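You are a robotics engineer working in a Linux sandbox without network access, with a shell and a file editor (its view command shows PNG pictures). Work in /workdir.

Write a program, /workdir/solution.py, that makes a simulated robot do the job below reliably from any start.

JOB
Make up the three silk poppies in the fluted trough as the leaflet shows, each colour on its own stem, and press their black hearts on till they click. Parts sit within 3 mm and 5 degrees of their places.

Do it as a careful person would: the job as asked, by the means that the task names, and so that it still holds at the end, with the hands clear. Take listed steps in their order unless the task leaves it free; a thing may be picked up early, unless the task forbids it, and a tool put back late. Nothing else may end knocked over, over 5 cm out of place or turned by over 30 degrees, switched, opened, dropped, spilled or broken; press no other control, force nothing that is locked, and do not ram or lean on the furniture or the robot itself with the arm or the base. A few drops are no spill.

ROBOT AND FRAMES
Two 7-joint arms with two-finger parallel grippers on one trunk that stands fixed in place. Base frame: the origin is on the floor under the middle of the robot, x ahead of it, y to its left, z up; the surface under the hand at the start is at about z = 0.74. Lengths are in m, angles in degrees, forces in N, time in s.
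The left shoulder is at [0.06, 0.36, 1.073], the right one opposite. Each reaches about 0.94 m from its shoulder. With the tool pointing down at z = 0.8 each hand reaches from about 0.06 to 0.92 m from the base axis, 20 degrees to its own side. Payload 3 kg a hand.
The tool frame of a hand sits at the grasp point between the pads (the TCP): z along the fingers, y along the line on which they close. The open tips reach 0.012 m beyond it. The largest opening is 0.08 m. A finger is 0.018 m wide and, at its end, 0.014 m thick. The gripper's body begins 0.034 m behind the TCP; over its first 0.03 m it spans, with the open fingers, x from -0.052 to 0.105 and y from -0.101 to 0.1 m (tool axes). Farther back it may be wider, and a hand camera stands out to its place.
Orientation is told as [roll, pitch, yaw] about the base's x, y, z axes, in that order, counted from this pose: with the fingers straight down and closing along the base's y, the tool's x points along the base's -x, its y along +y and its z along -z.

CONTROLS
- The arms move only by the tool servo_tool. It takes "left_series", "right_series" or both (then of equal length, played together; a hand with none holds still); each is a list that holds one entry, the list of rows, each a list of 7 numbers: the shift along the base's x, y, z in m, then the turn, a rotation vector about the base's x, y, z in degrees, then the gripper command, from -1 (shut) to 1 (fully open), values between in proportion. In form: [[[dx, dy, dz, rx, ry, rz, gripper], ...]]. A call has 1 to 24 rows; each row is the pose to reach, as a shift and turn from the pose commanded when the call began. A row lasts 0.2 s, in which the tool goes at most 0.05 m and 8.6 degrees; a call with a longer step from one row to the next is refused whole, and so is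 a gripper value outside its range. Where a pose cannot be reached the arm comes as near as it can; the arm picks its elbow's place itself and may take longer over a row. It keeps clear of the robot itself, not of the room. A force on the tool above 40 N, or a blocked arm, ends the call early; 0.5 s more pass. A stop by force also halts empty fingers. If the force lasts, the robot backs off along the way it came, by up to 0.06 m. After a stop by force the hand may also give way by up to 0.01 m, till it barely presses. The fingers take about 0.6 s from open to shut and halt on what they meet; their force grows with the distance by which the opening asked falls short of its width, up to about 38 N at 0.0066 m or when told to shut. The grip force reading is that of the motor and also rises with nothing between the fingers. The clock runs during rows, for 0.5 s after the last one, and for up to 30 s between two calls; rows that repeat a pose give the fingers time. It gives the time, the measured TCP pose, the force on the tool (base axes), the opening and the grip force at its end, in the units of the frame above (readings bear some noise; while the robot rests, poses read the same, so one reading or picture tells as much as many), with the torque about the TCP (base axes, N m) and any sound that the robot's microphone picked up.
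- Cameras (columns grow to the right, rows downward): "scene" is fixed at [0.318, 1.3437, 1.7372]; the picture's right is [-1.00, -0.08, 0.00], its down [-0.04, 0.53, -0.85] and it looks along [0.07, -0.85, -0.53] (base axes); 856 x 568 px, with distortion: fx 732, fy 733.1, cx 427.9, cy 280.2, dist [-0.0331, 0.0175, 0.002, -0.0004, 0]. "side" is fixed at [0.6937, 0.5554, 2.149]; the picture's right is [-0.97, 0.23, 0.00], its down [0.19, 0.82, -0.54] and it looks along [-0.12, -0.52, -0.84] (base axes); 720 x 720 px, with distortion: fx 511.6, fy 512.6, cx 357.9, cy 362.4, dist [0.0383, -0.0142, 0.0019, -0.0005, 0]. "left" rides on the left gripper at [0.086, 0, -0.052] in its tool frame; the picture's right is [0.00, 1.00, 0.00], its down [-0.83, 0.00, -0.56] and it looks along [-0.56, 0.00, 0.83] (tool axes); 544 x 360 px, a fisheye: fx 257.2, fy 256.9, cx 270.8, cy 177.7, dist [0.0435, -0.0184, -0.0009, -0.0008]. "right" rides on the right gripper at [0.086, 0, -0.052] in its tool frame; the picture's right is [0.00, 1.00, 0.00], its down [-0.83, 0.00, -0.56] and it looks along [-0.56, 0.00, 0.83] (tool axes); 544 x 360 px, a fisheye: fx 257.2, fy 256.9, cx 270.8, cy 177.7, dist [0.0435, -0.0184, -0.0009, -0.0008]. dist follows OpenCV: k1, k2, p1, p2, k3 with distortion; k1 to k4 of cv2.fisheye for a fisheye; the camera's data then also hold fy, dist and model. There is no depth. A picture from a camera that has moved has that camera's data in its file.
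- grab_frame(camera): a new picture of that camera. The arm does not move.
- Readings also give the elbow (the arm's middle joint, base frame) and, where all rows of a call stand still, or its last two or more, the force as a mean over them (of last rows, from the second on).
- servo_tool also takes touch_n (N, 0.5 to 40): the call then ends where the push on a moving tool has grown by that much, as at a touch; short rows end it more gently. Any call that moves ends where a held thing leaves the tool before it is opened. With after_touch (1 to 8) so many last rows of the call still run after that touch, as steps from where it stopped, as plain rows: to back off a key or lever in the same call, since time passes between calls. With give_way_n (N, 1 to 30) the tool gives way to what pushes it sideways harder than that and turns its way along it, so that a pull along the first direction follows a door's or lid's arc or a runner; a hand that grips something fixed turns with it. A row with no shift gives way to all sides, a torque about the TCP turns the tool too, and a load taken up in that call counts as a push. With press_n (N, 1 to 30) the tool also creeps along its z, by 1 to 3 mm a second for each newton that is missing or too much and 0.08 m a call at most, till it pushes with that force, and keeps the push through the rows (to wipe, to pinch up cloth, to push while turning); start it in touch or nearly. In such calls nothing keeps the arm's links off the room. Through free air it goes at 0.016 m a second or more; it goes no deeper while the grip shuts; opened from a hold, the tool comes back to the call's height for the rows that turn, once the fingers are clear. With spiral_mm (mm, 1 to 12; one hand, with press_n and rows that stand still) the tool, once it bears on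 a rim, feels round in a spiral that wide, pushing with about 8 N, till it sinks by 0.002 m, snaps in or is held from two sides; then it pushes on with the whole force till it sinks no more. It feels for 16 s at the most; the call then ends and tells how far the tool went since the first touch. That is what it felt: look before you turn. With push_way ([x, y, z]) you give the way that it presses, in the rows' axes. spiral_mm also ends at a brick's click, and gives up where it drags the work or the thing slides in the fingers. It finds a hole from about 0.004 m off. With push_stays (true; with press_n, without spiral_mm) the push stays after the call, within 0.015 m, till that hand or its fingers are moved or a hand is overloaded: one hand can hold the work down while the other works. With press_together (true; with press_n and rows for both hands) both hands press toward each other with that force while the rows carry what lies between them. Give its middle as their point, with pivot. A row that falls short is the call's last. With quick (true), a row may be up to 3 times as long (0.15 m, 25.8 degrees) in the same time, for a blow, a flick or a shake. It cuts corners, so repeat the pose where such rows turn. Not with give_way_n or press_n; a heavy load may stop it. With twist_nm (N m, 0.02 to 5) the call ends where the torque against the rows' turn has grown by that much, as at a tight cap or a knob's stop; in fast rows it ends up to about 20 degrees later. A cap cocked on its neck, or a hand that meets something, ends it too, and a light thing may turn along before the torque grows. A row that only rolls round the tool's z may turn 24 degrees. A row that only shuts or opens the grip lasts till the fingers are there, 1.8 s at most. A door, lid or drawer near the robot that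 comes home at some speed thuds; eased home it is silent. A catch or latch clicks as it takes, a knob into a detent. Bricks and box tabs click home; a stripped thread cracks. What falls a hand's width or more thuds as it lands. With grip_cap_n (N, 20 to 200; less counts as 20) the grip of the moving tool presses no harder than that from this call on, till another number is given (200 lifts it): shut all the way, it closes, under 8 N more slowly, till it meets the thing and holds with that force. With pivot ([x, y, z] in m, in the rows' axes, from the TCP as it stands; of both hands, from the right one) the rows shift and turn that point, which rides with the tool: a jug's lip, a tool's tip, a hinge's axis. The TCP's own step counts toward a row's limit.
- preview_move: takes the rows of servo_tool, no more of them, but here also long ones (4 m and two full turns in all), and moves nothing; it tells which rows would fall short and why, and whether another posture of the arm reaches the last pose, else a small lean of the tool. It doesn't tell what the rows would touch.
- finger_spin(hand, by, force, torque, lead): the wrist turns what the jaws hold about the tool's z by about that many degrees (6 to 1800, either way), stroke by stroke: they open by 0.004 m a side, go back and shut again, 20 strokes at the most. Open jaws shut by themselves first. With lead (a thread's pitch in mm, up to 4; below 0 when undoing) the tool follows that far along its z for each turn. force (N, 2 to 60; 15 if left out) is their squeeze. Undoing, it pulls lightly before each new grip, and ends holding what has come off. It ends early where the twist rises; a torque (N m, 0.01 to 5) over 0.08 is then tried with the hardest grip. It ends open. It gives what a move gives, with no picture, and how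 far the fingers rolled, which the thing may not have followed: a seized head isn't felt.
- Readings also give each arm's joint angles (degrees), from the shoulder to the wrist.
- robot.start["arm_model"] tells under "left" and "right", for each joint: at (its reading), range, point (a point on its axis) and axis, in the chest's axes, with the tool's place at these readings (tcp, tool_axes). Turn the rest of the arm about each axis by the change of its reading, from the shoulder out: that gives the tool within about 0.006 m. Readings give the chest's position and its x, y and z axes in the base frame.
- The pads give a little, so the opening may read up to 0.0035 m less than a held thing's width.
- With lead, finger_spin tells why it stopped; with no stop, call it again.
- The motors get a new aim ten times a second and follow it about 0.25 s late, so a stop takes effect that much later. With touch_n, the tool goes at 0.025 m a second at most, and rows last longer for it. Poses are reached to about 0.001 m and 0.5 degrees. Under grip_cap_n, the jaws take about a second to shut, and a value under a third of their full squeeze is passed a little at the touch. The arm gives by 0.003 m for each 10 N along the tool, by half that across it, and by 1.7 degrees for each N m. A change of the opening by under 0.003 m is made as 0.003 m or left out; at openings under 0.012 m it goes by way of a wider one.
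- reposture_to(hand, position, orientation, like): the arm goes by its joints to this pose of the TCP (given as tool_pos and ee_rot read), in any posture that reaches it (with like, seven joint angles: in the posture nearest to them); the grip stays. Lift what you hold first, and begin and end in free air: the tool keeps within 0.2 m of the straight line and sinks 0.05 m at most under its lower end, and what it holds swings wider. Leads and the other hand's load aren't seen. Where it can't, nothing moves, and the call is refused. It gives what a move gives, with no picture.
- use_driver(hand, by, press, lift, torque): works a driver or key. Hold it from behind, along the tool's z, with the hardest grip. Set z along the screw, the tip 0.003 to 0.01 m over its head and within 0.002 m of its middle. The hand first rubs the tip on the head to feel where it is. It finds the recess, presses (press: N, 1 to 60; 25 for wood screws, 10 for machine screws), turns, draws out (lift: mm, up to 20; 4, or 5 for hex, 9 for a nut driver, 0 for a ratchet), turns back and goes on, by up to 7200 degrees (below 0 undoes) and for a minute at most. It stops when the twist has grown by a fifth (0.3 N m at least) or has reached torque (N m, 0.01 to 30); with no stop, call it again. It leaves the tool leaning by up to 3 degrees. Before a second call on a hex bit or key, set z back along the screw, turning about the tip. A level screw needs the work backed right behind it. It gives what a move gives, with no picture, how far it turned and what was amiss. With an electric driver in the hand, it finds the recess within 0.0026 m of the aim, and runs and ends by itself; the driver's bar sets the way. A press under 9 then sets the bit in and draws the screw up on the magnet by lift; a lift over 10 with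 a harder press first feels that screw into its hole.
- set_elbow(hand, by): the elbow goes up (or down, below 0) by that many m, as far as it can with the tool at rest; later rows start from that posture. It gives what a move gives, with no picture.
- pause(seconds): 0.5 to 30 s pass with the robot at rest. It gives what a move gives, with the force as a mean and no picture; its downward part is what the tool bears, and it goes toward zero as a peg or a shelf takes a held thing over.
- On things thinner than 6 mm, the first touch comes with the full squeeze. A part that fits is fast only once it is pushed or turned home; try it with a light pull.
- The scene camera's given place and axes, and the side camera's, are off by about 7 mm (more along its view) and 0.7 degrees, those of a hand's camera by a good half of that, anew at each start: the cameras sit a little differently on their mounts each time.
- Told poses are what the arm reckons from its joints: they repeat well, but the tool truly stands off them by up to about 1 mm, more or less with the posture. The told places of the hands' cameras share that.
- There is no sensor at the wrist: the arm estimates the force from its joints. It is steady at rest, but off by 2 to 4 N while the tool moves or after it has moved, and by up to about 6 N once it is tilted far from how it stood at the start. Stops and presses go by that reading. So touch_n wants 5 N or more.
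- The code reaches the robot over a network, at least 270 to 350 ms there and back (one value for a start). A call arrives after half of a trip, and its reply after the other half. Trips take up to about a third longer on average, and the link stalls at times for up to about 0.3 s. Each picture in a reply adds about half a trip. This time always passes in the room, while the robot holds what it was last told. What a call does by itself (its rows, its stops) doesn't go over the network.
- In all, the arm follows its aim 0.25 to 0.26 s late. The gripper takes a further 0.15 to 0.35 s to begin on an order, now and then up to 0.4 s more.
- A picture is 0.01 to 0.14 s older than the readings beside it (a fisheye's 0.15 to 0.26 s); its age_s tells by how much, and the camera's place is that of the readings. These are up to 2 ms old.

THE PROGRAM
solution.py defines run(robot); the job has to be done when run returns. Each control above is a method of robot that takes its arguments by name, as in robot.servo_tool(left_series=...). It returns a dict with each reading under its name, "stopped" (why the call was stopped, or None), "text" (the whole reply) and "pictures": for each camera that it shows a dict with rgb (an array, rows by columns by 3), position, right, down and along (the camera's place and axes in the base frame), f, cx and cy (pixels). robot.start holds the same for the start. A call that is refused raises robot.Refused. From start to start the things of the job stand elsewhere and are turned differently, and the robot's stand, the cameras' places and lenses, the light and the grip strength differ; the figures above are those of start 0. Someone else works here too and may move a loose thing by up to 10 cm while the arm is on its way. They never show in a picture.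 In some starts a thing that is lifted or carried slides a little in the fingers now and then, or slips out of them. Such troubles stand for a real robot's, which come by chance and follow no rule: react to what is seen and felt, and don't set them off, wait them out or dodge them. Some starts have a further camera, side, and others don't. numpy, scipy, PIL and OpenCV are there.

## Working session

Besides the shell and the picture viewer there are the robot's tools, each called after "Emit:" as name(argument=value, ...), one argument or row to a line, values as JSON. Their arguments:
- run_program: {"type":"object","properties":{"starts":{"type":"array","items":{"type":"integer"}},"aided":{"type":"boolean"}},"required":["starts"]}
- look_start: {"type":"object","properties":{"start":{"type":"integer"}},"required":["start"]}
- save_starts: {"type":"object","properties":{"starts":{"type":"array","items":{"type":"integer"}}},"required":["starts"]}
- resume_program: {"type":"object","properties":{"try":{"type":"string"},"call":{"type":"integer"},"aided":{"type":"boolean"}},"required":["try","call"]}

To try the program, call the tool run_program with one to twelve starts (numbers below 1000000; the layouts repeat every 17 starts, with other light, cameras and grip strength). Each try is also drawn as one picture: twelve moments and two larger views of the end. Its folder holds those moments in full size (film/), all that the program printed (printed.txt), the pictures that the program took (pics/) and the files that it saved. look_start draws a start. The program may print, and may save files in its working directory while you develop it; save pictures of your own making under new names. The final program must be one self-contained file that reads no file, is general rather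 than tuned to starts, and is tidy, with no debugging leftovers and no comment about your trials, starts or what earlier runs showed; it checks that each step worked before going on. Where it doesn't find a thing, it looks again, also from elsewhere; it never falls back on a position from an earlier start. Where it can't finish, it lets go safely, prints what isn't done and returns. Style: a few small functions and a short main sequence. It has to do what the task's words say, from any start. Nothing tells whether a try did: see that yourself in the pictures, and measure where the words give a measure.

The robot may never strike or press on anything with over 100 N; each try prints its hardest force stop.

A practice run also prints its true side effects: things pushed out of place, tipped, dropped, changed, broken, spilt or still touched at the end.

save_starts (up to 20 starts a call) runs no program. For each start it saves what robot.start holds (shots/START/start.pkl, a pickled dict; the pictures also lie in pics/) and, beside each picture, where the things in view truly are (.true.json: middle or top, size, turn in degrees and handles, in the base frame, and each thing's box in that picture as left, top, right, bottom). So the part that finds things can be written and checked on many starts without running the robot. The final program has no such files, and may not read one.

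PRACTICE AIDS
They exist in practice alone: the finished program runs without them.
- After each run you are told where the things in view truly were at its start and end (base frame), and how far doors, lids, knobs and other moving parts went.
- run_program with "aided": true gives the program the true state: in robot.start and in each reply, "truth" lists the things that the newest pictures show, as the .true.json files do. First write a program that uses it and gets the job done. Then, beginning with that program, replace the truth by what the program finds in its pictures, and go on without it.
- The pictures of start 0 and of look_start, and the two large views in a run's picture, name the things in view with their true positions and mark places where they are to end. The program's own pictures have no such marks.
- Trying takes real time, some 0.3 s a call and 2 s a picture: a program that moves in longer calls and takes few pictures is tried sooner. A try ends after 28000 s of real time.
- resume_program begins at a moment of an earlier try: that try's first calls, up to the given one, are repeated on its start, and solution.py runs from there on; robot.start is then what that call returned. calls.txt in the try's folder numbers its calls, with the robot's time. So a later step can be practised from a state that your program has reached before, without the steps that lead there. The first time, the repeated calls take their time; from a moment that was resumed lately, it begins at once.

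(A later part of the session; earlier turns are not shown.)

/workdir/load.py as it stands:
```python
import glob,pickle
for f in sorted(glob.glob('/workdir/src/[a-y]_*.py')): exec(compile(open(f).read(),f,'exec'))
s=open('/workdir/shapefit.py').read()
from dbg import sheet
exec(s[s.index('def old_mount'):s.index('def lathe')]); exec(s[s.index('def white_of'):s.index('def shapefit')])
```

```bash
cd /workdir && cat src/d_* src/e_* src/f_*
```

```text
# ---------------------------------------------------------------- finding things

BENCH = np.stack(np.meshgrid(np.arange(0.54, 0.95, 0.002), np.arange(-0.56, 0.52, 0.002), [TABLE]), -1)[:, :, 0]


def finger_boxes(gap):
    """Each finger's tip and root as (low, high) corners in the tool's frame."""
    return [np.sort([[-half, side * gap / 2, low], [half, side * (gap / 2 + thick), high]], 0) for side in (1, -1)
            for half, thick, low, high in ((0.009, 0.014, -0.002, 0.012), (0.01, 0.017, -0.012, 0), (0.011, 0.028, -0.036, -0.012))]


def corners(box):
    return np.array(list(itertools.product(*np.transpose(box))))


def without_hand(view):
    palm = [[[0, y, -0.05], [0.024, y + 0.02, -0.034]] for y in np.arange(-0.1, 0.09, 0.02)]
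    return view.without(*(place(view.tool, corners(box)) for box in finger_boxes(view.gap) + palm))


def table_colour(views):
    pixels = np.concatenate([view.sample(view.rgb, at)[view.sees(at) > 0] for view in views
                             for at in [view.project(BENCH[::4, ::4])]])
    return np.median(pixels[pixels.sum(1) > np.percentile(pixels.sum(1), 60)], 0)


def camera_mount(views):
    """How the camera sits off its told place, from where the open finger pads show."""
    views, pads = [view.seen_from(view.tool) for view in views], Thing("pads", "dark")
    pose, _ = search(views[:1], pads, [np.eye(4)], grid(16, 2, 18))
    pose, _ = search(views, pads, [pose], grid(3, 0.75, 3))
    return np.linalg.inv(fit(views, pads, pose, (3, 3, 3, 0.3, 0.3, 0.3), (3, 2, 1.5))[0])


def spots(views, colour, heights, size, count):
    """The places on the bench over which, at these heights, the colour gathers in a patch of about this size."""
    total, seen = np.zeros((2, *BENCH.shape[:2]))
    for view, height in itertools.product(views, heights):
        pixels = view.project(BENCH + UP * height)
        total += view.sample(view.tint(colour), pixels) * view.sees(pixels)
        seen += view.sees(pixels)
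    heat, blur = total / np.maximum(seen, len(heights)), size / 0.008
    heat = ndimage.gaussian_filter(heat, blur) - ndimage.gaussian_filter(heat, 3 * blur)
    peaks = (heat == ndimage.maximum_filter(heat, int(4 * blur) + 3)) & (heat > 0.06)
    return BENCH[peaks][np.argsort(-heat[peaks])[:count]]


def nearest_views(views, point, count=2):
    """The views that show the point best."""
    def worth(view):
        around = view.project(point + grid(20, 10))
        return view.sees(around).mean() / np.linalg.norm(view.camera[:3, 3] - point)
    return sorted(views, key=worth, reverse=True)[:count]


def spins(pose, period, step):
    return [pose @ frame(yaw=yaw) for yaw in np.arange(0, period or 1, step)]


def ends_at_top(views, stem, pose):
    """How clearly the green ends where this stem's top would be (0 to 1)."""
    def green(low, high):
        pixels = [view.project(place(pose, np.linspace(low, high, 6)[:, None] * UP)) for view in views]
        return sum((view.sample(cv2.dilate(view.tint("green"), None), at) * view.sees(at)).sum()
                   for view, at in zip(views, pixels)) / max(sum(view.sees(at).sum() for view, at in zip(views, pixels)), 1)
    return green(stem.shape.height - 0.018, stem.shape.height - 0.006) - green(stem.shape.height + 0.008, stem.shape.height + 0.02)


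def sightings(views, thing):
    """Where things like this one stand upright in the views, as (score, pose)."""
    shape, is_stem = thing.shape, "stem" in thing.kind
    if thing.kind == "foam":
        seeds, step, shifts = spots(views, "green", [shape.height], 0.2, 2), 3, grid(39, 3)
    elif is_stem:
        seeds, step, shifts = spots(views, "green", np.arange(0.04, 0.135, 0.01), 0.006, 6) + UP * 0.004, 1, grid(6, 1.5)
    else:
        seeds, step, shifts = spots(views, thing.colour, [shape.height / 2], shape.width, 14), 12, grid(10, 2)
    for seed in seeds:
        near = nearest_views(views, seed + UP * shape.hold)
        pose, _ = search(near, thing, spins(frame(seed), shape.spin, step), shifts)
        pose, _ = fit(near, thing, pose, (3, 3, 1, 2, 2, 0) if is_stem else (3, 3, 1, 0, 0, 8), (3, 2, 1.5))
        score = search(near, thing, [pose], grid(0, 1))[1]
        yield (score + ends_at_top(views, thing, pose)) / 2 if is_stem else score, pose


# ---------------------------------------------------------------- the arms

HAND = np.array([[(-0.024, -0.104, -0.05), (0.024, 0.104, -0.034)], [(-0.033, -0.104, -0.115), (0.033, 0.104, -0.05)],
                 [(-0.053, -0.017, -0.082), (-0.03, 0.017, -0.043)], [(0.03, -0.016, -0.096), (0.08, 0.016, -0.063)],
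                 [(0.074, -0.016, -0.082), (0.096, 0.016, -0.047)], [(0.09, -0.016, -0.082), (0.112, 0.016, -0.058)],
                 [(-0.05, -0.05, -0.29), (0.05, 0.05, -0.105)]])
HAND_CORNERS = np.concatenate([corners(box) for box in HAND])
FOREARM = np.array([(back, side * out, radius) for side in (1, -1) for back, out, radius in
                    ((0, 0, 0.06), (0, 0.08, 0.055), (0.08, 0.07, 0.045), (0.15, 0.04, 0.055), (0.22, 0, 0.06))])
OPEN = 0.08


class Arm:
    """`pose` is where the tool was last sent, `held` what it holds and `grip` that thing's pose in the tool's frame.
    `sag` is how much too high the camera sees the held thing, and `doubt` is set when the grip has proved no good."""

    def __init__(self, robot, side):
        self.robot, self.side, self.reply = robot, side, robot.start
        self.sign = 1 if side == "left" else -1
        self.shoulder = np.add(robot.start["chest position"], (0.06, 0.36 * self.sign, 0))
        self.pose, self.gap, self.held, self.grip = self.measured(), OPEN, None, None
        self.mount, self.white, self.sag, self.doubt = np.eye(4), None, 0, False

    def read(self, name):
        return np.array(self.reply[f"{self.side}_{name}"])

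    def measured(self):
        pose = frame(self.read("tool_pos"), pitch=180)
        return turned(pose, Rotation.from_euler("xyz", self.read("ee_rot"), degrees=True).as_rotvec(degrees=True), pose[:3, 3])

    def heading(self, tool):
        """The hand's heading, counted the way round that this arm's last joint can turn."""
        return wrap(heading_of(tool) + 55 * self.sign) - 55 * self.sign

    def path(self, stops, step):
        """The poses on straight lines from here through these stops."""
        poses = []
        for start, end in zip((self.pose, *stops), stops):
            headings, shift = (self.heading(start), self.heading(end)), (end - start)[:3, 3]
            first, last = (frame(yaw=-heading) @ shifted(pose, -pose[:3, 3]) for heading, pose in zip(headings, (start, end)))
            turn = turn_between(first, last)
            count = int(max(np.linalg.norm(shift) / step, np.hypot(np.ptp(headings), np.linalg.norm(turn)) / 7)) + 1
            poses += [frame(start[:3, 3] + share * shift, np.interp(share, (0, 1), headings)) @ turned(first, turn * share, np.zeros(3))
                      for share in np.arange(1, count + 1) / count]
        return poses

    def go(self, *stops, gap=None, step=0.035, **options):
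        """Goes through these poses in straight lines; with none, only works the fingers."""
        self.gap = self.gap if gap is None else min(gap, OPEN)
        poses = self.path(stops, step) or [self.pose] * 2
        for first in range(0, len(poses), 22):
            rows = [[*(pose - self.pose)[:3, 3].tolist(), *turn_between(self.pose, pose).tolist(), float(2 * self.gap / OPEN - 1)]
                    for pose in poses[first:first + 22]]
            self.reply = self.robot.servo_tool(**{f"{self.side}_series": [rows]}, **options)
            self.pose = poses[first + len(rows) - 1]
            if self.reply["stopped"]:
                self.pose = self.measured()
                if "touch_n" not in options or "left the tool" in self.reply["stopped"]:
                    raise Trouble(f"the {self.side} arm stopped: {self.reply['stopped']}")
                return

    def arrive(self, *stops, **options):
        """Goes through free air, and checks that the hand got there with what it holds."""
        self.go(*stops, **options)
        if np.linalg.norm((self.measured() - self.pose)[:3, 3]) > 0.004:
            self.pose = self.measured()
            raise Trouble(f"the {self.side} arm fell short")
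        if self.held and not self.grips(self.held):
            raise Trouble(f"the {self.held} has left the fingers")

    def grips(self, thing):
        return self.read("finger_gap") > max(0.0025, thing.shape.width / 3)

    def lag(self):
        """How far the tool stays above where it was sent."""
        return self.read("tool_pos")[2] - self.pose[2, 3]

    def look(self):
        picture = self.robot.grab_frame(camera=self.side)["pictures"][self.side]
        view = View(picture, self.read("finger_gap"), self.mount, self.white)
        self.pose = view.tool
        return without_hand(view)

    def calibrate(self, views):
        """Learns the camera's colours and true place from its first views, and returns them corrected."""
        self.white = table_colour(views)
        self.mount = camera_mount([View(view.picture, OPEN, self.mount, self.white) for view in views])
        return [without_hand(View(view.picture, OPEN, self.mount, self.white)) for view in views]

    def wrist(self, tool):
        """The middle of the wrist joint, which stands off the tool's axis toward the shoulder."""
        on_axis = tool[:3, 3] - 0.207 * tool[:3, 2]
        inward = self.shoulder - on_axis
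        return on_axis + 0.088 * unit(inward - (inward @ tool[:3, 2]) * tool[:3, 2])

    def twist(self, tool):
        """About where the last joint stands."""
        inward = self.shoulder - tool[:3, 3]
        level = self.heading(tool) - np.degrees(np.arctan2(-inward[1], -inward[0]))
        return self.sign * (level + wrap(np.degrees(np.arctan2(inward @ tool[:3, 1], inward @ tool[:3, 0])) - level))

    def slack(self, tool):
        """How much farther the arm could stretch at this pose; negative where it doesn't get there."""
        if not -200 < self.twist(tool) < 110 or self.sign * tool[1, 3] < -0.22:
            return -1.0
        return 0.716 - np.linalg.norm(self.wrist(tool) - self.shoulder)

    def within(self, tool):
        """The pose, drawn in toward the shoulder as far as it takes to reach it."""
        inward = unit((self.shoulder - self.wrist(tool)) * [1, 1, 0])
        return shifted(tool, inward * np.clip(1.2 * (0.002 - self.slack(tool)), 0, 0.15))

    def clearance(self, tool, gap, points):
        """How far hand, camera and forearm keep from the table and from these points."""
        wrist = self.wrist(tool)
        back = unit(self.shoulder + 0.1 * UP - wrist)
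        balls = wrist + FOREARM[:, :2] @ np.array([back, unit(np.cross(tool[:3, 2], back))])
        boxes = np.concatenate([HAND, finger_boxes(gap)])
        local = (points - tool[:3, 3]) @ tool[:3, :3]
        local = local[(np.abs(local[:, :2]) < 0.14).all(1) & (local[:, 2] < 0.04), None]
        outside = np.maximum(np.maximum(boxes[:, 0] - local, local - boxes[:, 1]), 0)
        tall = points[points[:, 2] > wrist[2] - 0.1, None]
        return min(np.sqrt((outside ** 2).sum(2).min(initial=1)), (np.linalg.norm(tall - balls, axis=2) - FOREARM[:, 2]).min(initial=1),
                   2 * (place(tool, HAND_CORNERS)[:, 2].min() - TABLE))


# ---------------------------------------------------------------- what stands where

HOLE_TOP, HOLE_DEPTH = 0.0525, 0.0345
STEM_FLOORS = [TABLE + 0.004, TABLE + HOLE_TOP - HOLE_DEPTH]  # in the rack and in the trough
FLOWERS = [("medium stem", "blue", 0.085), ("long stem", "cream", 0.0), ("short stem", "red", -0.085)]
STEPS = ["stem", "leaves", "calyx", "ring", "cup", "heart"]
TURN = {"leaves": 25, "ring": 0, "cup": 36}                                           # against the trough
CARRY = {"leaves": 0.02, "calyx": 0.024, "ring": 0.016, "cup": 0.011, "heart": 0.0045}  # down the tip, before letting go
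SEAT = {"calyx": 0.027, "ring": 0.018, "cup": 0.013, "heart": 0.009}                    # under the stem's top
COLLAR = {"short stem": 0.0655, "medium stem": 0.0765, "long stem": 0.088}


class Flower:
    """`parts` are the things that are in place, the stem first; `along` is its hole's place in the trough."""

    def __init__(self, stem, colour, along):
        self.stem, self.colour, self.along, self.parts = stem, colour, along, []
        self.arm, self.clicked = None, False

    def __str__(self):
        return f"{self.colour} poppy"

    def needs(self, step):
        return self.stem if step == "stem" else step, self.colour if step in ("ring", "cup") else "black" if step == "heart" else "green"

    def top(self):
        return np.append(self.parts[0].pose[:2, 3], self.seat("stem") + SHAPES[self.stem].height)

    def seat(self, kind):
        """The height at which a part's foot comes to rest."""
        on_stem = 0 if "stem" in kind else COLLAR[self.stem] if kind == "leaves" else SHAPES[self.stem].height - SEAT[kind]
        return TABLE + HOLE_TOP - HOLE_DEPTH + on_stem


class Bench:
    def __init__(self, robot):
        self.arms = [Arm(robot, "left"), Arm(robot, "right")]
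        self.flowers = [Flower(*flower) for flower in FLOWERS]
        self.trough, self.rack = Thing("trough", "cream"), Thing("rack", "cream")
        self.loose = [Thing(*flower.needs(step)) for step in STEPS for flower in self.flowers]

    def hole(self, along):
        return place(self.trough.pose, (along, 0, HOLE_TOP))

    def leaflet_yaw(self, part):
        return yaw_of(self.trough.pose) + TURN.get(part.kind, 0)

    def in_sight(self, kind, colour):
        things = [thing for thing in self.loose if (thing.kind, thing.colour) == (kind, colour) and thing.pose is not None]
        if not things:
            raise Trouble(f"the {colour} {kind} is not to be seen")
        return things

    def mounted(self):
        return [part for flower in self.flowers for part in flower.parts]

    def points(self, *skip):
        """Points on everything that could be in the way."""
        skip = [*skip, *(arm.held for arm in self.arms)]
        things = [self.trough, self.rack, *self.loose, *self.mounted()]
        return np.concatenate([np.full((1, 3), 9.0)] + [place(thing.pose, thing.shape.sparse) for thing in things
                                                       if thing.pose is not None and thing not in skip])

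    def find_trough(self, tours):
        score, pose = max((sighting for views in tours for sighting in sightings(views, Thing("foam", "green"))),
                          key=lambda sighting: sighting[0], default=(0, None))
        if score < 0.35:
            raise Trouble("the trough is not to be seen")
        pose = frame((*pose[:2, 3], TABLE), wrap(yaw_of(pose) + 90, 180) - 90)
        if self.trough.pose is None or np.linalg.norm((pose - self.trough.pose)[:2, 3]) > 0.007:
            for part in self.mounted():
                part.pose = pose @ np.linalg.inv(self.trough.pose) @ part.pose
            self.trough.pose = pose

    def find_loose(self, tours):
        """Gives each loose thing the best sighting of its kind that nothing else accounts for."""
        wanted = [thing for thing in self.loose if thing not in [arm.held for arm in self.arms]]
        for thing in wanted:
            thing.pose = None
        for _, alike in itertools.groupby(wanted, str):
            alike = list(alike)
            seen = [sighting for views in tours for sighting in sightings(views, alike[0])]
            for score, pose in sorted(seen, key=lambda sighting: -sighting[0]):
                middle = place(pose, UP * min(alike[0].shape.hold, alike[0].shape.height / 2)) if alike else None
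                if alike and score > 0.45 and np.linalg.norm(self.points() - middle, axis=1).min() > 0.011:
                    alike.pop().pose = pose
            self.find_rack()

    def find_rack(self):
        """The rack is what the three stems first stand in."""
        feet = [thing.pose[:3, 3] for thing in self.loose if "stem" in thing.kind and thing.pose is not None]
        if self.rack.pose is None and len(feet) == 3:
            row = max((a - b for a, b in itertools.combinations(feet, 2)), key=np.linalg.norm)
            self.rack.pose = frame((*np.mean(feet, 0)[:2], TABLE), np.degrees(np.arctan2(row[1], row[0])))

    def free_spots(self, part):
        """Bare places on the table between the arms, where a part can be set down for the other hand."""
        places = BENCH[::5, ::5].reshape(-1, 3)
        places = places[(places[:, 0] > 0.595) & (places[:, 0] < 0.72) & (np.abs(places[:, 1]) < 0.15)]
        free = np.minimum(cKDTree(self.points(part)[:, :2]).query(places[:, :2])[0], 0.085) - 0.1 * np.abs(places[:, 1])
        best = places[np.argmax(free)]
        other = np.argmax(free - (np.linalg.norm(places - best, axis=1) < 0.05))
        return [best, places[other]] if free[other] > 0.04 else [best]


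def rest_pose(arm, y=0.4):
    return tool_frame((0.62 if arm.held else 0.57, arm.sign * y, 1.02), 0, 12)


def travel(bench, arm, end, gap=None):
    """Takes the hand to a pose by the lowest way that keeps clear of everything."""
    start, points = arm.pose, bench.points()
    tree, opening = cKDTree(points), max(gap or 0, arm.read("finger_gap"))

    def clear(pose):
        room = arm.clearance(pose, opening, points) if arm.slack(pose) > -0.004 else -1
        return min(room, tree.query(place(pose @ arm.grip, arm.held.shape.sparse))[0].min()) if arm.held else room

    def margin(route):
        return min(clear(pose) - min(0.025, *(room + 0.2 * np.linalg.norm((pose - near)[:3, 3]) for near, room in ends))
                   for pose in arm.path(route, 0.015))

    ends = [(pose, clear(pose) - 0.004) for pose in (start, end)]
    routes = [[end]] if np.linalg.norm((end - start)[:3, 3]) < 0.1 or min(start[2, 3], end[2, 3]) > 0.87 else []
    for back, height in itertools.product((0, 0.08, 0.16), np.arange(0.88, 1.17, 0.04)):
        over = [arm.within(shifted(pose, (-back * (pose[0, 3] > 0.64), 0, max(height - pose[2, 3], 0)))) for pose in (start, end)]
        routes.append([*over, end])
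    route = next((route for route in routes if margin(route) > 0), None) or max(routes, key=margin)
    if margin(route) < -0.015:
        raise Trouble(f"the {arm.side} hand has no clear way")
    arm.arrive(*route, gap=gap)


def call_on(bench, arm):
    """Clears the way for this arm."""
    for other in bench.arms:
        if other is not arm and np.linalg.norm((other.pose - rest_pose(other))[:3, 3]) > 0.02:
            travel(bench, other, rest_pose(other))


def without_held(view, arm):
    return view.without(place(view.tool @ arm.grip, arm.held.shape.sparse * [1.15, 1.15, 1])) if arm.held else view


def survey(bench, sideways=0.0):
    """Looks over the whole bench with both hands and finds the trough and everything loose."""
    tours = []
    for arm in bench.arms:
        call_on(bench, arm)
        views = []
        for y in (0.08, 0.24, 0.4):
            travel(bench, arm, rest_pose(arm, y + sideways), None if arm.held else OPEN)
            views.append(without_held(arm.look(), arm))
        tours.append(arm.calibrate(views) if arm.white is None else views)
    bench.find_trough(tours)
    bench.find_loose(tours)
```

```bash
cd /workdir && cat src/g_* src/h_* src/j_*
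```

```text
# ---------------------------------------------------------------- choosing a grip and a way

HOVER, ASIDE, ABOVE = 0.035, 0.035, 0.007
TILTS, NOTCH = np.arange(0, 36, 5), 4
HEADINGS = wrap(np.arange(0, 360, NOTCH))
ENOUGH = 2


class Site:
    """A place at which a thing is gripped or let go, with the height over it from which the hand looks."""

    def __init__(self, bench, thing, pose, hover=None, skip=(), flower=None):
        self.thing, self.pose, self.flower = thing, pose, flower
        self.hover = hover or (0.055 if "stem" in thing.kind else HOVER)
        self.gap = thing.shape.width + 0.016
        self.points = bench.points(thing, *skip)
        self.points = self.points[np.linalg.norm(self.points - pose[:3, 3], axis=1) < 0.45]

    def tool(self, heading, tilt):
        point = place(self.pose, UP * self.thing.shape.hold) + UP * ABOVE
        point[2] = max(point[2], TABLE + 0.0015 + 0.012 * np.cos(np.radians(tilt)) + 0.009 * abs(np.sin(np.radians(tilt))))
        return tool_frame(point, heading, tilt)

    def lookouts(self, arm, tool):
        over = shifted(tool, UP * self.hover)
        return [arm.within(over @ frame(offset)) for offset in ((-0.045, 0, -0.055), (0, ASIDE, 0), (0, -ASIDE, 0))]

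    def room(self, arm, tool):
        """How well the hand can work here like this: about the mm that it has to spare."""
        slack = min(arm.slack(tool), arm.slack(shifted(tool, UP * self.hover)))
        if slack < 0:
            return -99
        clear = min(arm.clearance(pose, self.gap, self.points) for pose in [tool, *self.lookouts(arm, tool)[1:]])
        awkward = abs(tilt_of(tool) - 15) / 8 + abs(arm.twist(tool)) / 50
        return min(1000 * clear, 12 + 1000 * slack, 24) * (1 - awkward / 20)

    def handiest(self, arm, turns=(0,), upright=0):
        """The tool's pose with the most room, also when it is turned by these angles."""
        def worth(way):
            return min(self.room(arm, self.tool(way[0] + turn, way[1])) for turn in turns) - upright * way[1]
        return self.tool(*max(itertools.product(HEADINGS[::2], TILTS), key=worth))

    def rooms(self, arms):
        """The room for each arm, tilt and heading."""
        return np.array([[[self.room(arm, self.tool(heading, tilt)) for heading in HEADINGS] for tilt in TILTS] for arm in arms])


def by_grip(rooms, yaw):
    """The rooms with the heading counted from a thing that is turned by `yaw`."""
    return np.roll(rooms, -int(round(yaw / NOTCH)), 2)


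def grippable(thing):
    """What each way of facing the thing costs: leaves are taken between their blades."""
    off = np.abs(wrap(HEADINGS, 180)) * (thing.kind == "leaves")
    return np.where(off > 25, -99, -off / 10)


def goal_site(bench, flower, thing):
    if "stem" in thing.kind:
        return Site(bench, thing, frame(bench.hole(flower.along) - UP * HOLE_DEPTH), flower=flower)
    pose = frame(flower.top() - UP * CARRY[thing.kind], bench.leaflet_yaw(thing))
    return Site(bench, thing, pose, HOVER + CARRY[thing.kind], flower.parts, flower)


def way_stations(bench, flower, thing):
    """Where a thing can be left to be gripped anew: a stem in an empty hole, any other part on the table."""
    if "stem" not in thing.kind:
        return [Site(bench, thing, frame(spot)) for spot in bench.free_spots(thing)]
    return [goal_site(bench, other, thing) for other in bench.flowers if other is not flower and not other.parts]


def ways(bench, flower, thing):
    """Each place and turn at which the thing may be let go, as (site, yaw, rooms by grip, how good the way on is)."""
    goal, spin = goal_site(bench, flower, thing), thing.shape.spin or NOTCH
    rooms = goal.rooms(bench.arms)
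    found = [(goal, yaw, by_grip(rooms, yaw), 99) for yaw in yaw_of(goal.pose) + np.arange(0, 360, spin)]
    home = np.max([way[2] for way in found], 0) + grippable(thing)
    for station in way_stations(bench, flower, thing):
        rooms = station.rooms(bench.arms)
        found += [(station, yaw, by_grip(rooms, yaw), 0.45 * np.minimum(by_grip(rooms, yaw), home).max()) for yaw in HEADINGS]
    return goal, found


def choose_grip(bench, things, found):
    """Of these things, the one that is best taken, with the arm and the tool's pose for it."""
    onward = np.max([np.minimum(rooms, worth) + 0.1 * rooms for _, _, rooms, worth in found], 0)
    best = (ENOUGH, None)
    for thing in things:
        site, yaw = Site(bench, thing, thing.pose), yaw_of(thing.pose)
        here = by_grip(site.rooms(bench.arms), yaw) + grippable(thing)
        scores = np.minimum(here, onward) + 0.05 * (here + onward)
        arm, tilt, grip = np.unravel_index(scores.argmax(), scores.shape)
        if scores.max() > best[0]:
            best = scores.max(), (site, bench.arms[arm], site.tool(HEADINGS[grip] + yaw, TILTS[tilt]))
    if best[1] is None:
        raise Trouble(f"there is no room to take the {things[0]} to its place")
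    return best[1]


def choose_drop(arm, found):
    """The best place for what the arm holds, and the thing's pose there."""
    def score(way):
        room = way[0].room(arm, frame(way[0].pose[:3, 3], way[1]) @ np.linalg.inv(arm.grip))
        return min(room, way[3]) + 0.1 * room
    site, yaw, _, _ = best = max(found, key=score)
    if score(best) < ENOUGH:
        raise Trouble(f"there is no room to put the {arm.held} anywhere")
    return site, frame(site.pose[:3, 3], yaw)


# ---------------------------------------------------------------- taking and placing

PECKS = [(0, 0), (1.2, 0), (-1.2, 0), (2.4, 0), (-2.4, 0), (0.6, 1), (-0.6, 1), (-0.6, -1), (0.6, -1),
         (3.6, 0), (-3.6, 0), (1.8, 1), (-1.8, 1), (-1.8, -1), (1.8, -1)]  # ahead and across, in mm


def look_at(bench, arm, site, tool):
    """Three views of a site: from high above, and from either side of the way down to it."""
    call_on(bench, arm)
    views = []
    for lookout in site.lookouts(arm, tool):
        travel(bench, arm, lookout, None if arm.held else site.gap)
        views.append(arm.look())
    return views


def best_fit(views, thing, pose, spread):
    """Petals are nearly alike, so each of the five is tried in front."""
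    turns = spins(pose, 360, 72) if thing.shape.spin == 72 else [pose]
    return max((fit(views, thing, turn, spread) for turn in turns), key=lambda result: result[1])


def locate(views, thing, height=3):
    """Finds a thing again near where it was, in close views, to a fraction of a mm."""
    lean = 2 if "stem" in thing.kind else 0
    turns = [thing.pose @ frame(yaw=yaw) for yaw in ((-10, 0, 10) if thing.shape.spin else (0,))]
    pose, _ = search(views, thing, turns, grid(13, 1.3))
    pose, _ = search(views, thing, [pose], grid(4, 1, height))
    pose, share = best_fit(views, thing, pose, (3, 3, height, lean, lean, 6 * bool(thing.shape.spin)))
    if share < 0.3:
        raise Trouble(f"the {thing} is not where it was")
    return pose


def after_slide(views, thing, pose, spread):
    """The best fit if the thing has slid down, swung or turned between the pads."""
    middle = place(pose, UP * thing.shape.hold)
    swings = np.linspace(-1, 1, 21) * (5 if "stem" in thing.kind else 30)
    drops = np.outer(np.arange(-0.016, 0.008, 0.001), UP)
    pose, _ = search(views, thing, [turned(pose, (0, swing, 0), middle) for swing in swings], drops)
    if thing.shape.spin:
        pose, _ = search(views, thing, [pose @ frame(yaw=yaw) for yaw in range(-30, 31, 5)], drops / 5)
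    return fit(views, thing, fit(views, thing, pose, spread)[0], spread)


def feel_grip(arm, views, just_gripped=False):
    """Measures how the held thing sits in the fingers. Spreads count from the hand: ahead, across and up."""
    thing, level = arm.held, tool_frame((0, 0, 0), 0, tilt_of(views[-1].tool))
    views, before = [view.seen_from(view.tool @ np.linalg.inv(level)) for view in views], level @ arm.grip
    is_stem, spin = "stem" in thing.kind, bool(thing.shape.spin)
    if just_gripped:
        pose, share = fit(views, thing, before, (0.3, 1, 0.3, 2, 1, 0) if is_stem else (0.15, 1, 0.7, 0.3, 0.3, 8 * spin))
    else:
        pose, share = fit(views, thing, before, (0.3, 0.3, 0.3, 1, 3, 0) if is_stem else (0.03, 0.3, 0.7, 0.3, 0.2, 2 * spin))
        slid, better = after_slide(views, thing, before, (1, 0.3, 2, 1, 6, 0) if is_stem else (0.6, 0.3, 3, 0.5, 4, 4 * spin))
        if 1 - better < 0.75 * (1 - share):
            pose, share = slid, better
    if is_stem and not just_gripped:
        pose, _ = fit(views[:1], Thing("foot", "green"), pose, (2, 0.3, 0, 0, 0, 0), (3, 2, 1.5))
    arm.grip = np.linalg.inv(level) @ pose
    return share


def pick(bench, things, found):
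    """Takes up the handiest of these things; returns the arm that holds it."""
    site, arm, tool = choose_grip(bench, things, found)
    thing = site.thing
    thing.pose = locate(look_at(bench, arm, site, tool), thing)
    floor = min(STEM_FLOORS, key=lambda height: abs(height - thing.pose[2, 3])) if "stem" in thing.kind else TABLE
    site = Site(bench, thing, shifted(thing.pose, UP * (floor - thing.pose[2, 3])))
    tool = site.tool(heading_of(tool), tilt_of(tool))
    if site.room(arm, tool) < 1:
        raise Trouble(f"the {thing} lies closer to something than it seemed")
    arm.arrive(shifted(tool, UP * site.hover))
    arm.arrive(shifted(tool, UP * 0.006), tool, step=0.012)
    arm.go(gap=0, grip_cap_n=20 if thing.shape.spin else 200)
    if abs(arm.read("finger_gap") - thing.shape.width) > 0.005:
        raise Trouble(f"the fingers did not close on the {thing}")
    view = arm.look()
    arm.held, arm.grip, arm.doubt = thing, np.linalg.inv(view.tool) @ thing.pose, False
    arm.grip[1, 3] -= place(arm.grip, UP * thing.shape.hold)[1]
    feel_grip(arm, [view], just_gripped=True)
    arm.sag = (view.tool @ arm.grip)[2, 3] - floor
    arm.arrive(shifted(arm.pose, UP * site.hover), step=0.015)
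    return arm


def mouth(bench, site, views):
    """The point at which the held thing's foot has to enter: a hole's middle, or the top of a stem."""
    kind, flower = site.thing.kind, site.flower
    if "stem" in kind:
        target = Thing("eyelet", "white", frame(bench.hole(flower.along)))
    else:
        in_red = flower.colour == "red" and kind in ("cup", "heart")
        target = Thing(f"tip for {kind}", "yellow" if in_red else "green", frame(flower.top()))
    return np.append(locate(views, target, 0.3 if "stem" in kind else 3)[:2, 3], target.pose[2, 3])


def aim(bench, arm, site, pose, depth):
    """Brings the held thing just over its place; returns the tool's pose at which it is about to enter."""
    tool, foot_views = pose @ np.linalg.inv(arm.grip), []
    if "stem" in arm.held.kind:  # its foot shows only against the table, not against the foam
        call_on(bench, arm)
        travel(bench, arm, arm.within(shifted(tool, bench.trough.pose[:3, :3] @ (0, -0.085, site.hover))))
        foot_views.append(arm.look())
    views = look_at(bench, arm, site, tool)
    for closer in (True, False):
        share = feel_grip(arm, foot_views + views)
        entry = mouth(bench, site, [without_held(view, arm) for view in views]) + UP * arm.sag
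        tool = frame(entry, yaw_of(pose)) @ np.linalg.inv(arm.grip)
        if share < 0.25 or site.room(arm, shifted(tool, -UP * depth)) < 1:
            arm.doubt = True
            raise Trouble(f"the {arm.held} sits too badly in the fingers")
        if closer:
            arm.arrive(shifted(tool, UP * (site.hover - depth)), shifted(tool, UP * 0.008), step=0.02)
            views.append(arm.look())
    return tool


def peck(arm, tool, depth, offsets):
    """Dips the held thing into its place, trying round about where it meets a rim; tells whether it went in."""
    for ahead, across in offsets:
        start = shifted(tool, frame(yaw=heading_of(tool))[:3, :3] @ (ahead, across, 0) / 1000)
        arm.arrive(shifted(start, UP * 0.004))
        arm.go(shifted(start, -UP * 0.0045), step=0.004)
        lag = arm.lag()
        if lag < 0.0022 and depth > 0.005:
            arm.go(shifted(start, -UP * depth), step=0.005, touch_n=9)
        if lag < 0.0022 and start[2, 3] - arm.pose[2, 3] > depth / 2:
            return True
        arm.go(shifted(start, UP * (0.004 if lag < 0.007 else 0.016)))
        if lag > 0.007:
            break
    return False


def thread(bench, arm, site, pose):
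    """Puts the held part on its stem, or the held stem in its hole. A stem swings in the fingers when it meets
    a rim, so it is measured anew after each dip."""
    is_stem = "stem" in arm.held.kind
    depth = HOLE_DEPTH - 0.001 if is_stem else CARRY[arm.held.kind]
    for offsets in [[offset] for offset in PECKS[:9]] if is_stem else [PECKS[:5], PECKS]:
        if peck(arm, aim(bench, arm, site, pose, depth), depth, offsets):
            return
    arm.doubt = True
    raise Trouble(f"the {arm.held} does not go in")


def set_down(bench, arm, site, pose):
    """Stands the held part on the table."""
    call_on(bench, arm)
    travel(bench, arm, shifted(pose @ np.linalg.inv(arm.grip), UP * site.hover))
    feel_grip(arm, [arm.look()])
    tool = shifted(pose @ np.linalg.inv(arm.grip), UP * (arm.sag + 0.0005))
    arm.go(shifted(tool, UP * 0.015), tool, step=0.005, touch_n=9)


def let_go(arm, rise):
    thing, arm.held = arm.held, None
    thing.pose = arm.pose @ arm.grip
    arm.go(gap=arm.read("finger_gap") + (0.007 if thing.kind == "heart" else 0.014))
    arm.arrive(shifted(arm.pose, UP * rise), step=0.015)


def check_seat(bench, arm, flower, part):
    """Looks whether the part sits where it belongs; returns by how much it is turned from the leaflet's way."""
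    seat = frame((*part.pose[:2, 3], flower.seat(part.kind)), yaw_of(part.pose))
    model = Thing("crown", "yellow") if part.kind == "heart" else part
    for side, height in ((0, 0.055), (25, 0.09), (-25, 0.03)):
        heading = yaw_of(bench.trough.pose) + 90 + side * arm.sign
        front = place(seat, UP * part.shape.hold) + frame(yaw=heading)[:3, :3] @ (-0.1, 0, height)
        travel(bench, arm, arm.within(tool_frame(front, heading, 15)), OPEN)
        views = [arm.look()]
        pose, _ = search(views, model, spins(seat, model.shape.spin, 6), grid(1, 1, 8))
        pose, share = best_fit(views, model, pose, (0.7, 0.7, 3, 1, 1, 5 * bool(model.shape.spin)))
        if share > 0.3 and abs(pose[2, 3] - seat[2, 3]) < 0.005:
            part.pose = frame(seat[:3, 3], yaw_of(pose))
            return wrap(yaw_of(pose) - bench.leaflet_yaw(part), part.shape.spin) if part.shape.spin else 0
    raise Trouble(f"the {part} has not stayed in its place")


def turn_home(bench, arm, flower, part, angle):
    """Turns a part on its stem. Leaves lie too low for the hand, so they are turned with the stem."""
    handle = flower.parts[0] if part.kind == "leaves" else part
    site = Site(bench, handle, frame((*part.pose[:2, 3], handle.pose[2, 3])), skip=flower.parts)
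    tool = site.handiest(arm, (0, angle))
    travel(bench, arm, shifted(tool, UP * site.hover), site.gap)
    arm.arrive(tool, step=0.012)
    arm.go(gap=0, grip_cap_n=20)
    arm.go(turned(tool, UP * angle, site.pose[:3, 3]))
    arm.go(gap=site.gap)
    arm.arrive(shifted(arm.pose, UP * site.hover), step=0.015)


def press_heart(bench, arm, flower):
    """Presses the heart home with the shut fingertips, a few newtons at a time, till it clicks."""
    heart = flower.parts[-1]
    tool = Site(bench, heart, heart.pose, skip=flower.parts).handiest(arm, upright=0.5)
    tool[:3, 3] = place(heart.pose, UP * heart.shape.height) - 0.012 * tool[:3, 2]
    call_on(bench, arm)
    travel(bench, arm, shifted(tool, UP * 0.035))
    arm.arrive(shifted(tool, UP * 0.03), gap=0, grip_cap_n=200)
    arm.arrive(shifted(tool, UP * 0.005), step=0.01)
    rest, heard = arm.read("ft_force")[2], ""
    for depth in np.arange(0.003, 0.025, 0.003):
        arm.go(shifted(tool, -UP * depth), step=0.003)
        heard += arm.reply["text"]
        if "snap" in heard or arm.read("ft_force")[2] - rest > 30:
            break
    arm.go(shifted(tool, UP * 0.04), step=0.01)
    flower.clicked = "snap" in heard + arm.reply["text"]
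    if not flower.clicked:
        raise Trouble("the heart has not clicked")


# ---------------------------------------------------------------- the job

def lift_clear(bench):
    """Frees the hands after a mishap and lifts them a little."""
    for arm in bench.arms:
        if arm.held and not arm.grips(arm.held):
            arm.held = None
        if not arm.held and arm.gap == 0:
            arm.go(gap=arm.read("finger_gap") + 0.014)
        if arm.pose[2, 3] < 1:
            arm.go(arm.within(shifted(arm.pose, UP * 0.05)), step=0.015)


def carry(bench, flower, step):
    """Takes the flower's next part one leg of its way: to its place, or to where it can be gripped better."""
    arm = next((arm for arm in bench.arms if arm.held), None)
    things = [arm.held] if arm else bench.in_sight(*flower.needs(step))
    goal, found = ways(bench, flower, things[0])
    arm = arm or pick(bench, things, found)
    part = arm.held
    site, pose = choose_drop(arm, [way for way in found if not (arm.doubt and way[0] is goal)] or found)
    (thread if site.flower else set_down)(bench, arm, site, pose)
    let_go(arm, site.hover)
    if site is goal:
        error = check_seat(bench, arm, flower, part)
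        bench.loose.remove(part)
        flower.parts.append(part)
        flower.arm = arm
        for _ in range(3):
            if abs(error) > 3:
                turn_home(bench, arm, flower, part, -error)
                error = check_seat(bench, arm, flower, part)


def do_step(bench, flower, step):
    """Works at one step of one flower till it is done, looking the bench over again after each mishap."""
    mishap = False
    for _ in range(9):
        try:
            if mishap:
                lift_clear(bench)
                survey(bench)
            mishap = False
            if len(flower.parts) <= STEPS.index(step):
                carry(bench, flower, step)
            if len(flower.parts) == len(STEPS):
                press_heart(bench, flower.arm, flower)
        except Trouble as trouble:
            print(f"{flower}, {step}: {trouble}")
            mishap = True
        if flower.clicked if step == "heart" else len(flower.parts) > STEPS.index(step) and not mishap:
            return
    raise Trouble(f"the {step} of the {flower} is not in place")


def run(robot):
    bench = Bench(robot)
    try:
        survey(bench)
        for step in STEPS:
            for flower in bench.flowers:
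                do_step(bench, flower, step)
    except Trouble as trouble:
        print("Not finished:", trouble)
    for arm in bench.arms:
        travel(bench, arm, rest_pose(arm))
```

```bash
cd /workdir && ls runs | tail -30; ls runs/024_start1; cat lg.sh; cat vf.py; cat sub.py
```

```text
016_start9
017_start9
018_start9
019_start102
019_start103
019_start104
019_start105
019_start106
019_start107
019_start108
019_start109
019_start110
019_start112
019_start114
019_start116
020_start9
021_start3
021_start9
022_start3
022_start9
023_start1
023_start3
023_start6
023_start9
024_start1
024_start12
024_start3
024_start6
024_start7
024_start9
calls.txt
film
film.png
fits.pkl
log.txt
pics
printed.txt
solution.py
#!/bin/sh
# lg.sh RUN from to
awk -F'[[ ]' -v a=$2 -v b=$3 '$2+0>=a && $2+0<=b' runs/$1/log.txt | sed 's/green //; s/the commanded pose now.*//' | cut -c1-${4:-150}
from load import *
import sys,os,re
def runfits(run):
    d=glob.glob('/workdir/runs/%s*'%run)[0] if not os.path.isdir('/workdir/runs/'+run) else '/workdir/runs/'+run
    calls=[int(l.split()[0]) for l in open(d+'/calls.txt') if 'grab_frame' in l]
    pics=sorted([p for p in glob.glob(d+'/pics/*.png') if not os.path.basename(p).startswith('000')],key=lambda p:int(os.path.basename(p).split('_')[0]))
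    name=dict(zip(calls,pics)); F=pickle.load(open(d+'/fits.pkl','rb'))
    def mk(dd):
        v=View.__new__(View); v.__dict__.update(dd); v.picture=dict(dd['picture']); v.picture['rgb']=cv2.imread(name[v.picture['call']])[:,:,::-1].copy()
        v.rgb=v.picture['rgb'].astype(np.float32); v.tints={}; v.clear=cv2.imdecode(dd['clear'],0); return v
    for f in F: f['get']=(lambda f=f:[mk(x) for x in f['views']])
    return F,name
if __name__=='__main__':
    F,name=runfits(sys.argv[1]); ims=[]; size=int(os.environ.get('SZ',400))
    for a in sys.argv[2:]:
        if a=='list':
            for i,f in enumerate(F): print(i,f['call'],f['who'],f['kind'],[v['picture'].get('call') for v in f['views']],round(f['share'],2))
        elif a[0]=='p': ims.append((255*(cv2.imread(name[int(a[1:])])[::-1,::-1,::-1]/255)**0.6).astype(np.uint8))
        else:
            f=F[int(a)]
            for v in f['get'](): ims.append(show(v,SHAPES[f['kind']],f['out'],f['colour'],size))
    if ims: sheet(ims,min(len(ims),int(os.environ.get('COLS',3))),'v/o.png')
def sub(p,a,b):
    p=p if '.' in p else __import__('glob').glob('/workdir/src/%s_*.py'%p)[0]
    s=open(p).read(); assert s.count(a)==1,(p,s.count(a),a); open(p,'w').write(s.replace(a,b,1))
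```

View /workdir/start0/pics/000_scene.png

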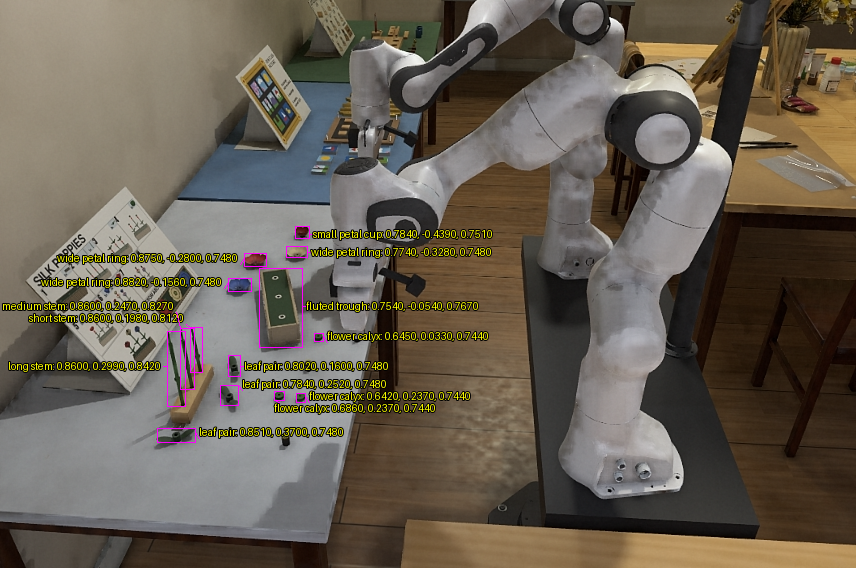

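```bash
cd /workdir && head -5 runs/024_start1/calls.txt | cut -c1-400; cat runs/024_start1/printed.txt | cut -c1-220; ./lg.sh 024_start1 540 900 170 | head -120
```

```text
1 2.2 s servo_tool
2 5.2 s servo_tool
3 5.6 s grab_frame
4 8.4 s servo_tool
5 8.8 s grab_frame
[227] red poppy, leaves: the green tip for leaves is not where it was
[248] red poppy, leaves: the green tip for leaves is not where it was
[269] red poppy, leaves: the green tip for leaves is not where it was
[673] cream poppy, heart: the heart has not clicked
[699] cream poppy, heart: the heart has not clicked
[723] cream poppy, heart: the heart has not clicked
[779] red poppy, heart: the heart has not clicked
[804] red poppy, heart: the heart has not clicked
[829] red poppy, heart: the heart has not clicked
[853] red poppy, heart: the heart has not clicked
[878] red poppy, heart: the heart has not clicked
[902] red poppy, heart: the heart has not clicked
[927] red poppy, heart: the heart has not clicked
[952] red poppy, heart: the heart has not clicked
[977] red poppy, heart: the heart has not clicked
[977] Not finished: the heart of the red poppy is not in place
calls 979 sim 1693.3 real 2108 me meX me(1.2,0) lo sh _ le le le T-12 ca(1.2,0) ca ca(-1.2,0) riX ri ri _ ri cu cu cu(-1.2,0) he CLICK he(1.2,0) CLICK he
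[540 965s]   SEAT blue cup dz -3.4 share 0.56 yaw err 1.7
[540 965s] PICK cream cup right [675.4, -204.1, 739.7] y61.4 l0.0 h17 t15 room 24
[546 985s]   locate cream cup 3 [671.3, -206.4, 739.2] y-12.5 l0.0 d [-4.1, -2.4, -0.5] share 0.83
[550 990s]   grip cream cup 1 [0.5, -0.0, -25.0] rot[0.3, 0.0, -29.4] d [0.0, -0.1, -0.0] share 0.71 gap 36.7 sag -1.0
[551 992s]  DROP [799.6, -42.7, 943.0] y-39.8 l0.0 h-10 t15 room 23
[557 1000s]   grip cream cup 3 [0.4, -0.0, -25.0] rot[0.6, 0.3, -28.9] d [0.0, 0.0, 0.1] share 0.72 gap 36.7 sag -0.8
[557 1000s]   locate tip for cup 3 [797.3, -43.6, 952.7] y0.0 l0.0 d [-2.2, -0.9, -1.3] share 0.95
[559 1003s]   grip cream cup 4 [0.6, -0.1, -24.9] rot[0.9, -0.2, -28.5] d [-0.0, -0.0, 0.0] share 0.69 gap 36.7 sag -0.8
[559 1003s]   locate tip for cup 4 [797.4, -43.5, 952.7] y0.0 l0.0 d [-2.2, -0.8, -1.3] share 0.98
[561 1006s]    lag 0.3 F [0.0, 0.6, 1.0]
[562 1007s]   PECK cream cup (0, 0)
[566 1012s]   SEAT cream cup dz -2.6 share 0.56 yaw err -2.5
[566 1012s] PICK red cup right [604.5, -330.3, 739.6] y15.2 l0.0 h19 t25 room 22
[572 1033s]   locate red cup 3 [605.8, -331.1, 739.4] y-54.1 l0.0 d [1.3, -0.8, -0.2] share 0.85
[576 1039s]   grip red cup 1 [-0.5, -0.3, -24.4] rot[-0.1, 0.1, -70.6] d [-0.0, -0.3, 0.0] share 0.67 gap 36.2 sag -0.8
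[577 1041s]  DROP [779.1, 39.9, 883.0] y-111.8 l0.0 h-41 t25 room 13
[583 1050s]   grip red cup 3 [-0.6, -0.3, -24.3] rot[-0.1, 0.4, -70.4] d [-0.0, -0.0, 0.1] share 0.74 gap 36.2 sag -0.6
[583 1050s]   locate yellow tip for cup 3 [777.9, 38.4, 892.3] y0.0 l0.0 d [-1.2, -1.5, -1.7] share 0.86
[585 1052s]   grip red cup 4 [-0.5, -0.3, -24.2] rot[-0.2, 0.2, -70.5] d [-0.1, -0.0, 0.0] share 0.72 gap 36.2 sag -0.6
[585 1052s]   locate yellow tip for cup 4 [778.3, 38.3, 892.2] y0.0 l0.0 d [-0.8, -1.6, -1.8] share 0.82
[587 1056s]    lag 4.2 F [-0.7, 1.1, 5.0]
[590 1060s]    lag 4.4 F [-1.6, 0.6, 5.4]
[593 1063s]    lag 0.0 F [-0.9, 0.4, -1.2]
[594 1065s]   PECK red cup (-1.2, 0)
[598 1071s]   SEAT red cup dz -2.2 share 0.58 yaw err -1.6
[598 1071s] PICK black heart right [573.0, 79.1, 739.9] y1.2 l0.0 h41 t15 room 24
[604 1092s]   locate black heart 3 [570.3, 77.6, 739.2] y1.2 l0.0 d [-2.7, -1.5, -0.7] share 0.83
[608 1098s]   grip black heart 1 [0.2, 0.0, -27.9] rot[-0.0, -0.0, -40.2] d [0.0, 0.0, -0.1] share 0.96 gap 13.4 sag -0.6
[609 1100s]  DROP [818.2, -126.2, 919.5] y12.2 l0.0 h52 t15 room 23
[615 1109s]   grip black heart 3 [0.3, 0.0, -27.9] rot[-0.0, -0.2, -40.2] d [0.0, -0.0, -0.0] share 0.94 gap 13.4 sag -0.9
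[615 1109s]   locate tip for heart 3 [817.9, -126.3, 923.0] y0.0 l0.0 d [-0.2, -0.1, -1.0] share 0.66
[617 1111s]   grip black heart 4 [0.3, 0.0, -27.9] rot[0.0, -0.2, -40.2] d [0.0, 0.0, -0.0] share 0.80 gap 13.4 sag -0.9
[617 1111s]   locate tip for heart 4 [818.0, -126.2, 922.7] y0.0 l0.0 d [-0.2, -0.0, -1.3] share 0.46
[619 1115s]    lag -0.1 F [0.6, 0.8, 1.3]
[619 1115s]   PECK black heart (0, 0)
[623 1120s]   SEAT black heart dz 2.2 share 0.97 yaw err 0.0
[631 1133s]    ! None ['heard: snap']
[632 1135s]   PRESS h64 t5
[632 1135s] PICK black heart left [580.6, 335.8, 739.3] y-0.2 l0.0 h-4 t20 room 23
[639 1156s]   locate black heart 3 [582.4, 335.8, 739.0] y-0.2 l0.0 d [1.7, -0.0, -0.3] share 0.65
[643 1161s]   grip black heart 1 [0.5, -0.0, -27.2] rot[0.1, -0.0, 4.2] d [-0.0, -0.1, 0.4] share 0.94 gap 13.3 sag 0.4
[644 1163s]  DROP [799.6, -42.7, 949.5] y-23.8 l0.0 h-28 t20 room 23
[650 1172s]   grip black heart 3 [0.9, -0.0, -27.2] rot[0.1, -3.4, 4.3] d [0.5, 0.0, 0.0] share 0.95 gap 13.3 sag -0.6
[650 1172s]   locate tip for heart 3 [799.7, -42.6, 954.4] y0.0 l0.0 d [0.1, 0.0, 0.4] share 0.51
[652 1174s]   grip black heart 4 [-0.6, -0.0, -27.2] rot[0.0, -0.2, 4.2] d [-0.0, -0.0, -0.0] share 0.80 gap 13.3 sag -0.6
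[652 1174s]   locate tip for heart 4 [799.8, -42.7, 954.0] y0.0 l0.0 d [0.2, 0.0, 0.0] share 0.41
[654 1178s]    lag 4.5 F [-0.8, -0.7, 6.5]
[657 1181s]    lag 1.2 F [0.2, 1.2, 1.8]
[657 1181s]   PECK black heart (1.2, 0)
[661 1187s]   SEAT black heart dz 3.1 share 0.77 yaw err 0.0
[673 1206s] PRINT cream poppy, heart: the heart has not clicked
[687 1225s] SURVEY trough [800.1, -41.5, 740.0] y-75.8 l0.0 | black heart [572.0, 227.7, 739.5] y-1.1 l0.0
[699 1247s] PRINT cream poppy, heart: the heart has not clicked
[712 1265s] SURVEY trough [800.1, -41.5, 740.0] y-75.8 l0.0 | black heart [571.9, 227.5, 739.7] y-0.0 l0.0
[723 1287s] PRINT cream poppy, heart: the heart has not clicked
[736 1304s] SURVEY trough [800.1, -41.5, 740.0] y-75.8 l0.0 | black heart [572.0, 227.5, 739.3] y0.8 l0.0
[742 1318s]    ! None ['heard: snap']
[743 1319s]   PRESS h-32 t20
[743 1319s] PICK black heart left [572.0, 227.5, 739.3] y0.8 l0.0 h-15 t15 room 24
[749 1334s]   locate black heart 3 [571.4, 227.3, 740.7] y0.8 l0.0 d [-0.6, -0.3, 1.4] share 0.85
[753 1339s]   grip black heart 1 [-0.7, -0.2, -27.2] rot[-0.2, -0.0, 16.1] d [0.0, -0.1, -0.4] share 0.96 gap 13.4 sag -0.6
[754 1341s]  DROP [779.1, 39.9, 889.5] y-23.8 l0.0 h-40 t15 room 24
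[760 1350s]   grip black heart 3 [1.1, -0.1, -27.5] rot[0.1, -6.1, 16.1] d [1.8, 0.1, -0.3] share 0.96 gap 13.4 sag 0.3
[760 1350s]   locate yellow tip for heart 3 [779.5, 39.4, 893.8] y0.0 l0.0 d [0.4, -0.6, -0.2] share 0.53
[762 1352s]   grip black heart 4 [-1.6, -0.1, -27.5] rot[0.2, -0.5, 16.1] d [-0.0, 0.0, -0.0] share 0.79 gap 13.4 sag 0.3
[762 1352s]   locate yellow tip for heart 4 [779.5, 39.4, 893.6] y0.0 l0.0 d [0.5, -0.6, -0.4] share 0.49
[764 1356s]    lag 0.1 F [-2.7, -0.8, 0.8]
[764 1356s]   PECK black heart (0, 0)
[768 1361s]   SEAT black heart dz 4.2 share 0.94 yaw err 0.0
[779 1379s] PRINT red poppy, heart: the heart has not clicked
[793 1397s] SURVEY trough [800.1, -41.5, 740.0] y-75.8 l0.0 | 
[804 1418s] PRINT red poppy, heart: the heart has not clicked
[818 1436s] SURVEY trough [800.1, -41.5, 740.0] y-75.8 l0.0 | 
[829 1456s] PRINT red poppy, heart: the heart has not clicked
[843 1474s] SURVEY trough [800.1, -41.5, 740.0] y-75.8 l0.0 | 
[853 1494s] PRINT red poppy, heart: the heart has not clicked
[867 1513s] SURVEY trough [800.1, -41.5, 740.0] y-75.8 l0.0 | 
[878 1534s] PRINT red poppy, heart: the heart has not clicked
[892 1553s] SURVEY trough [800.1, -41.5, 740.0] y-75.8 l0.0 | 
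```

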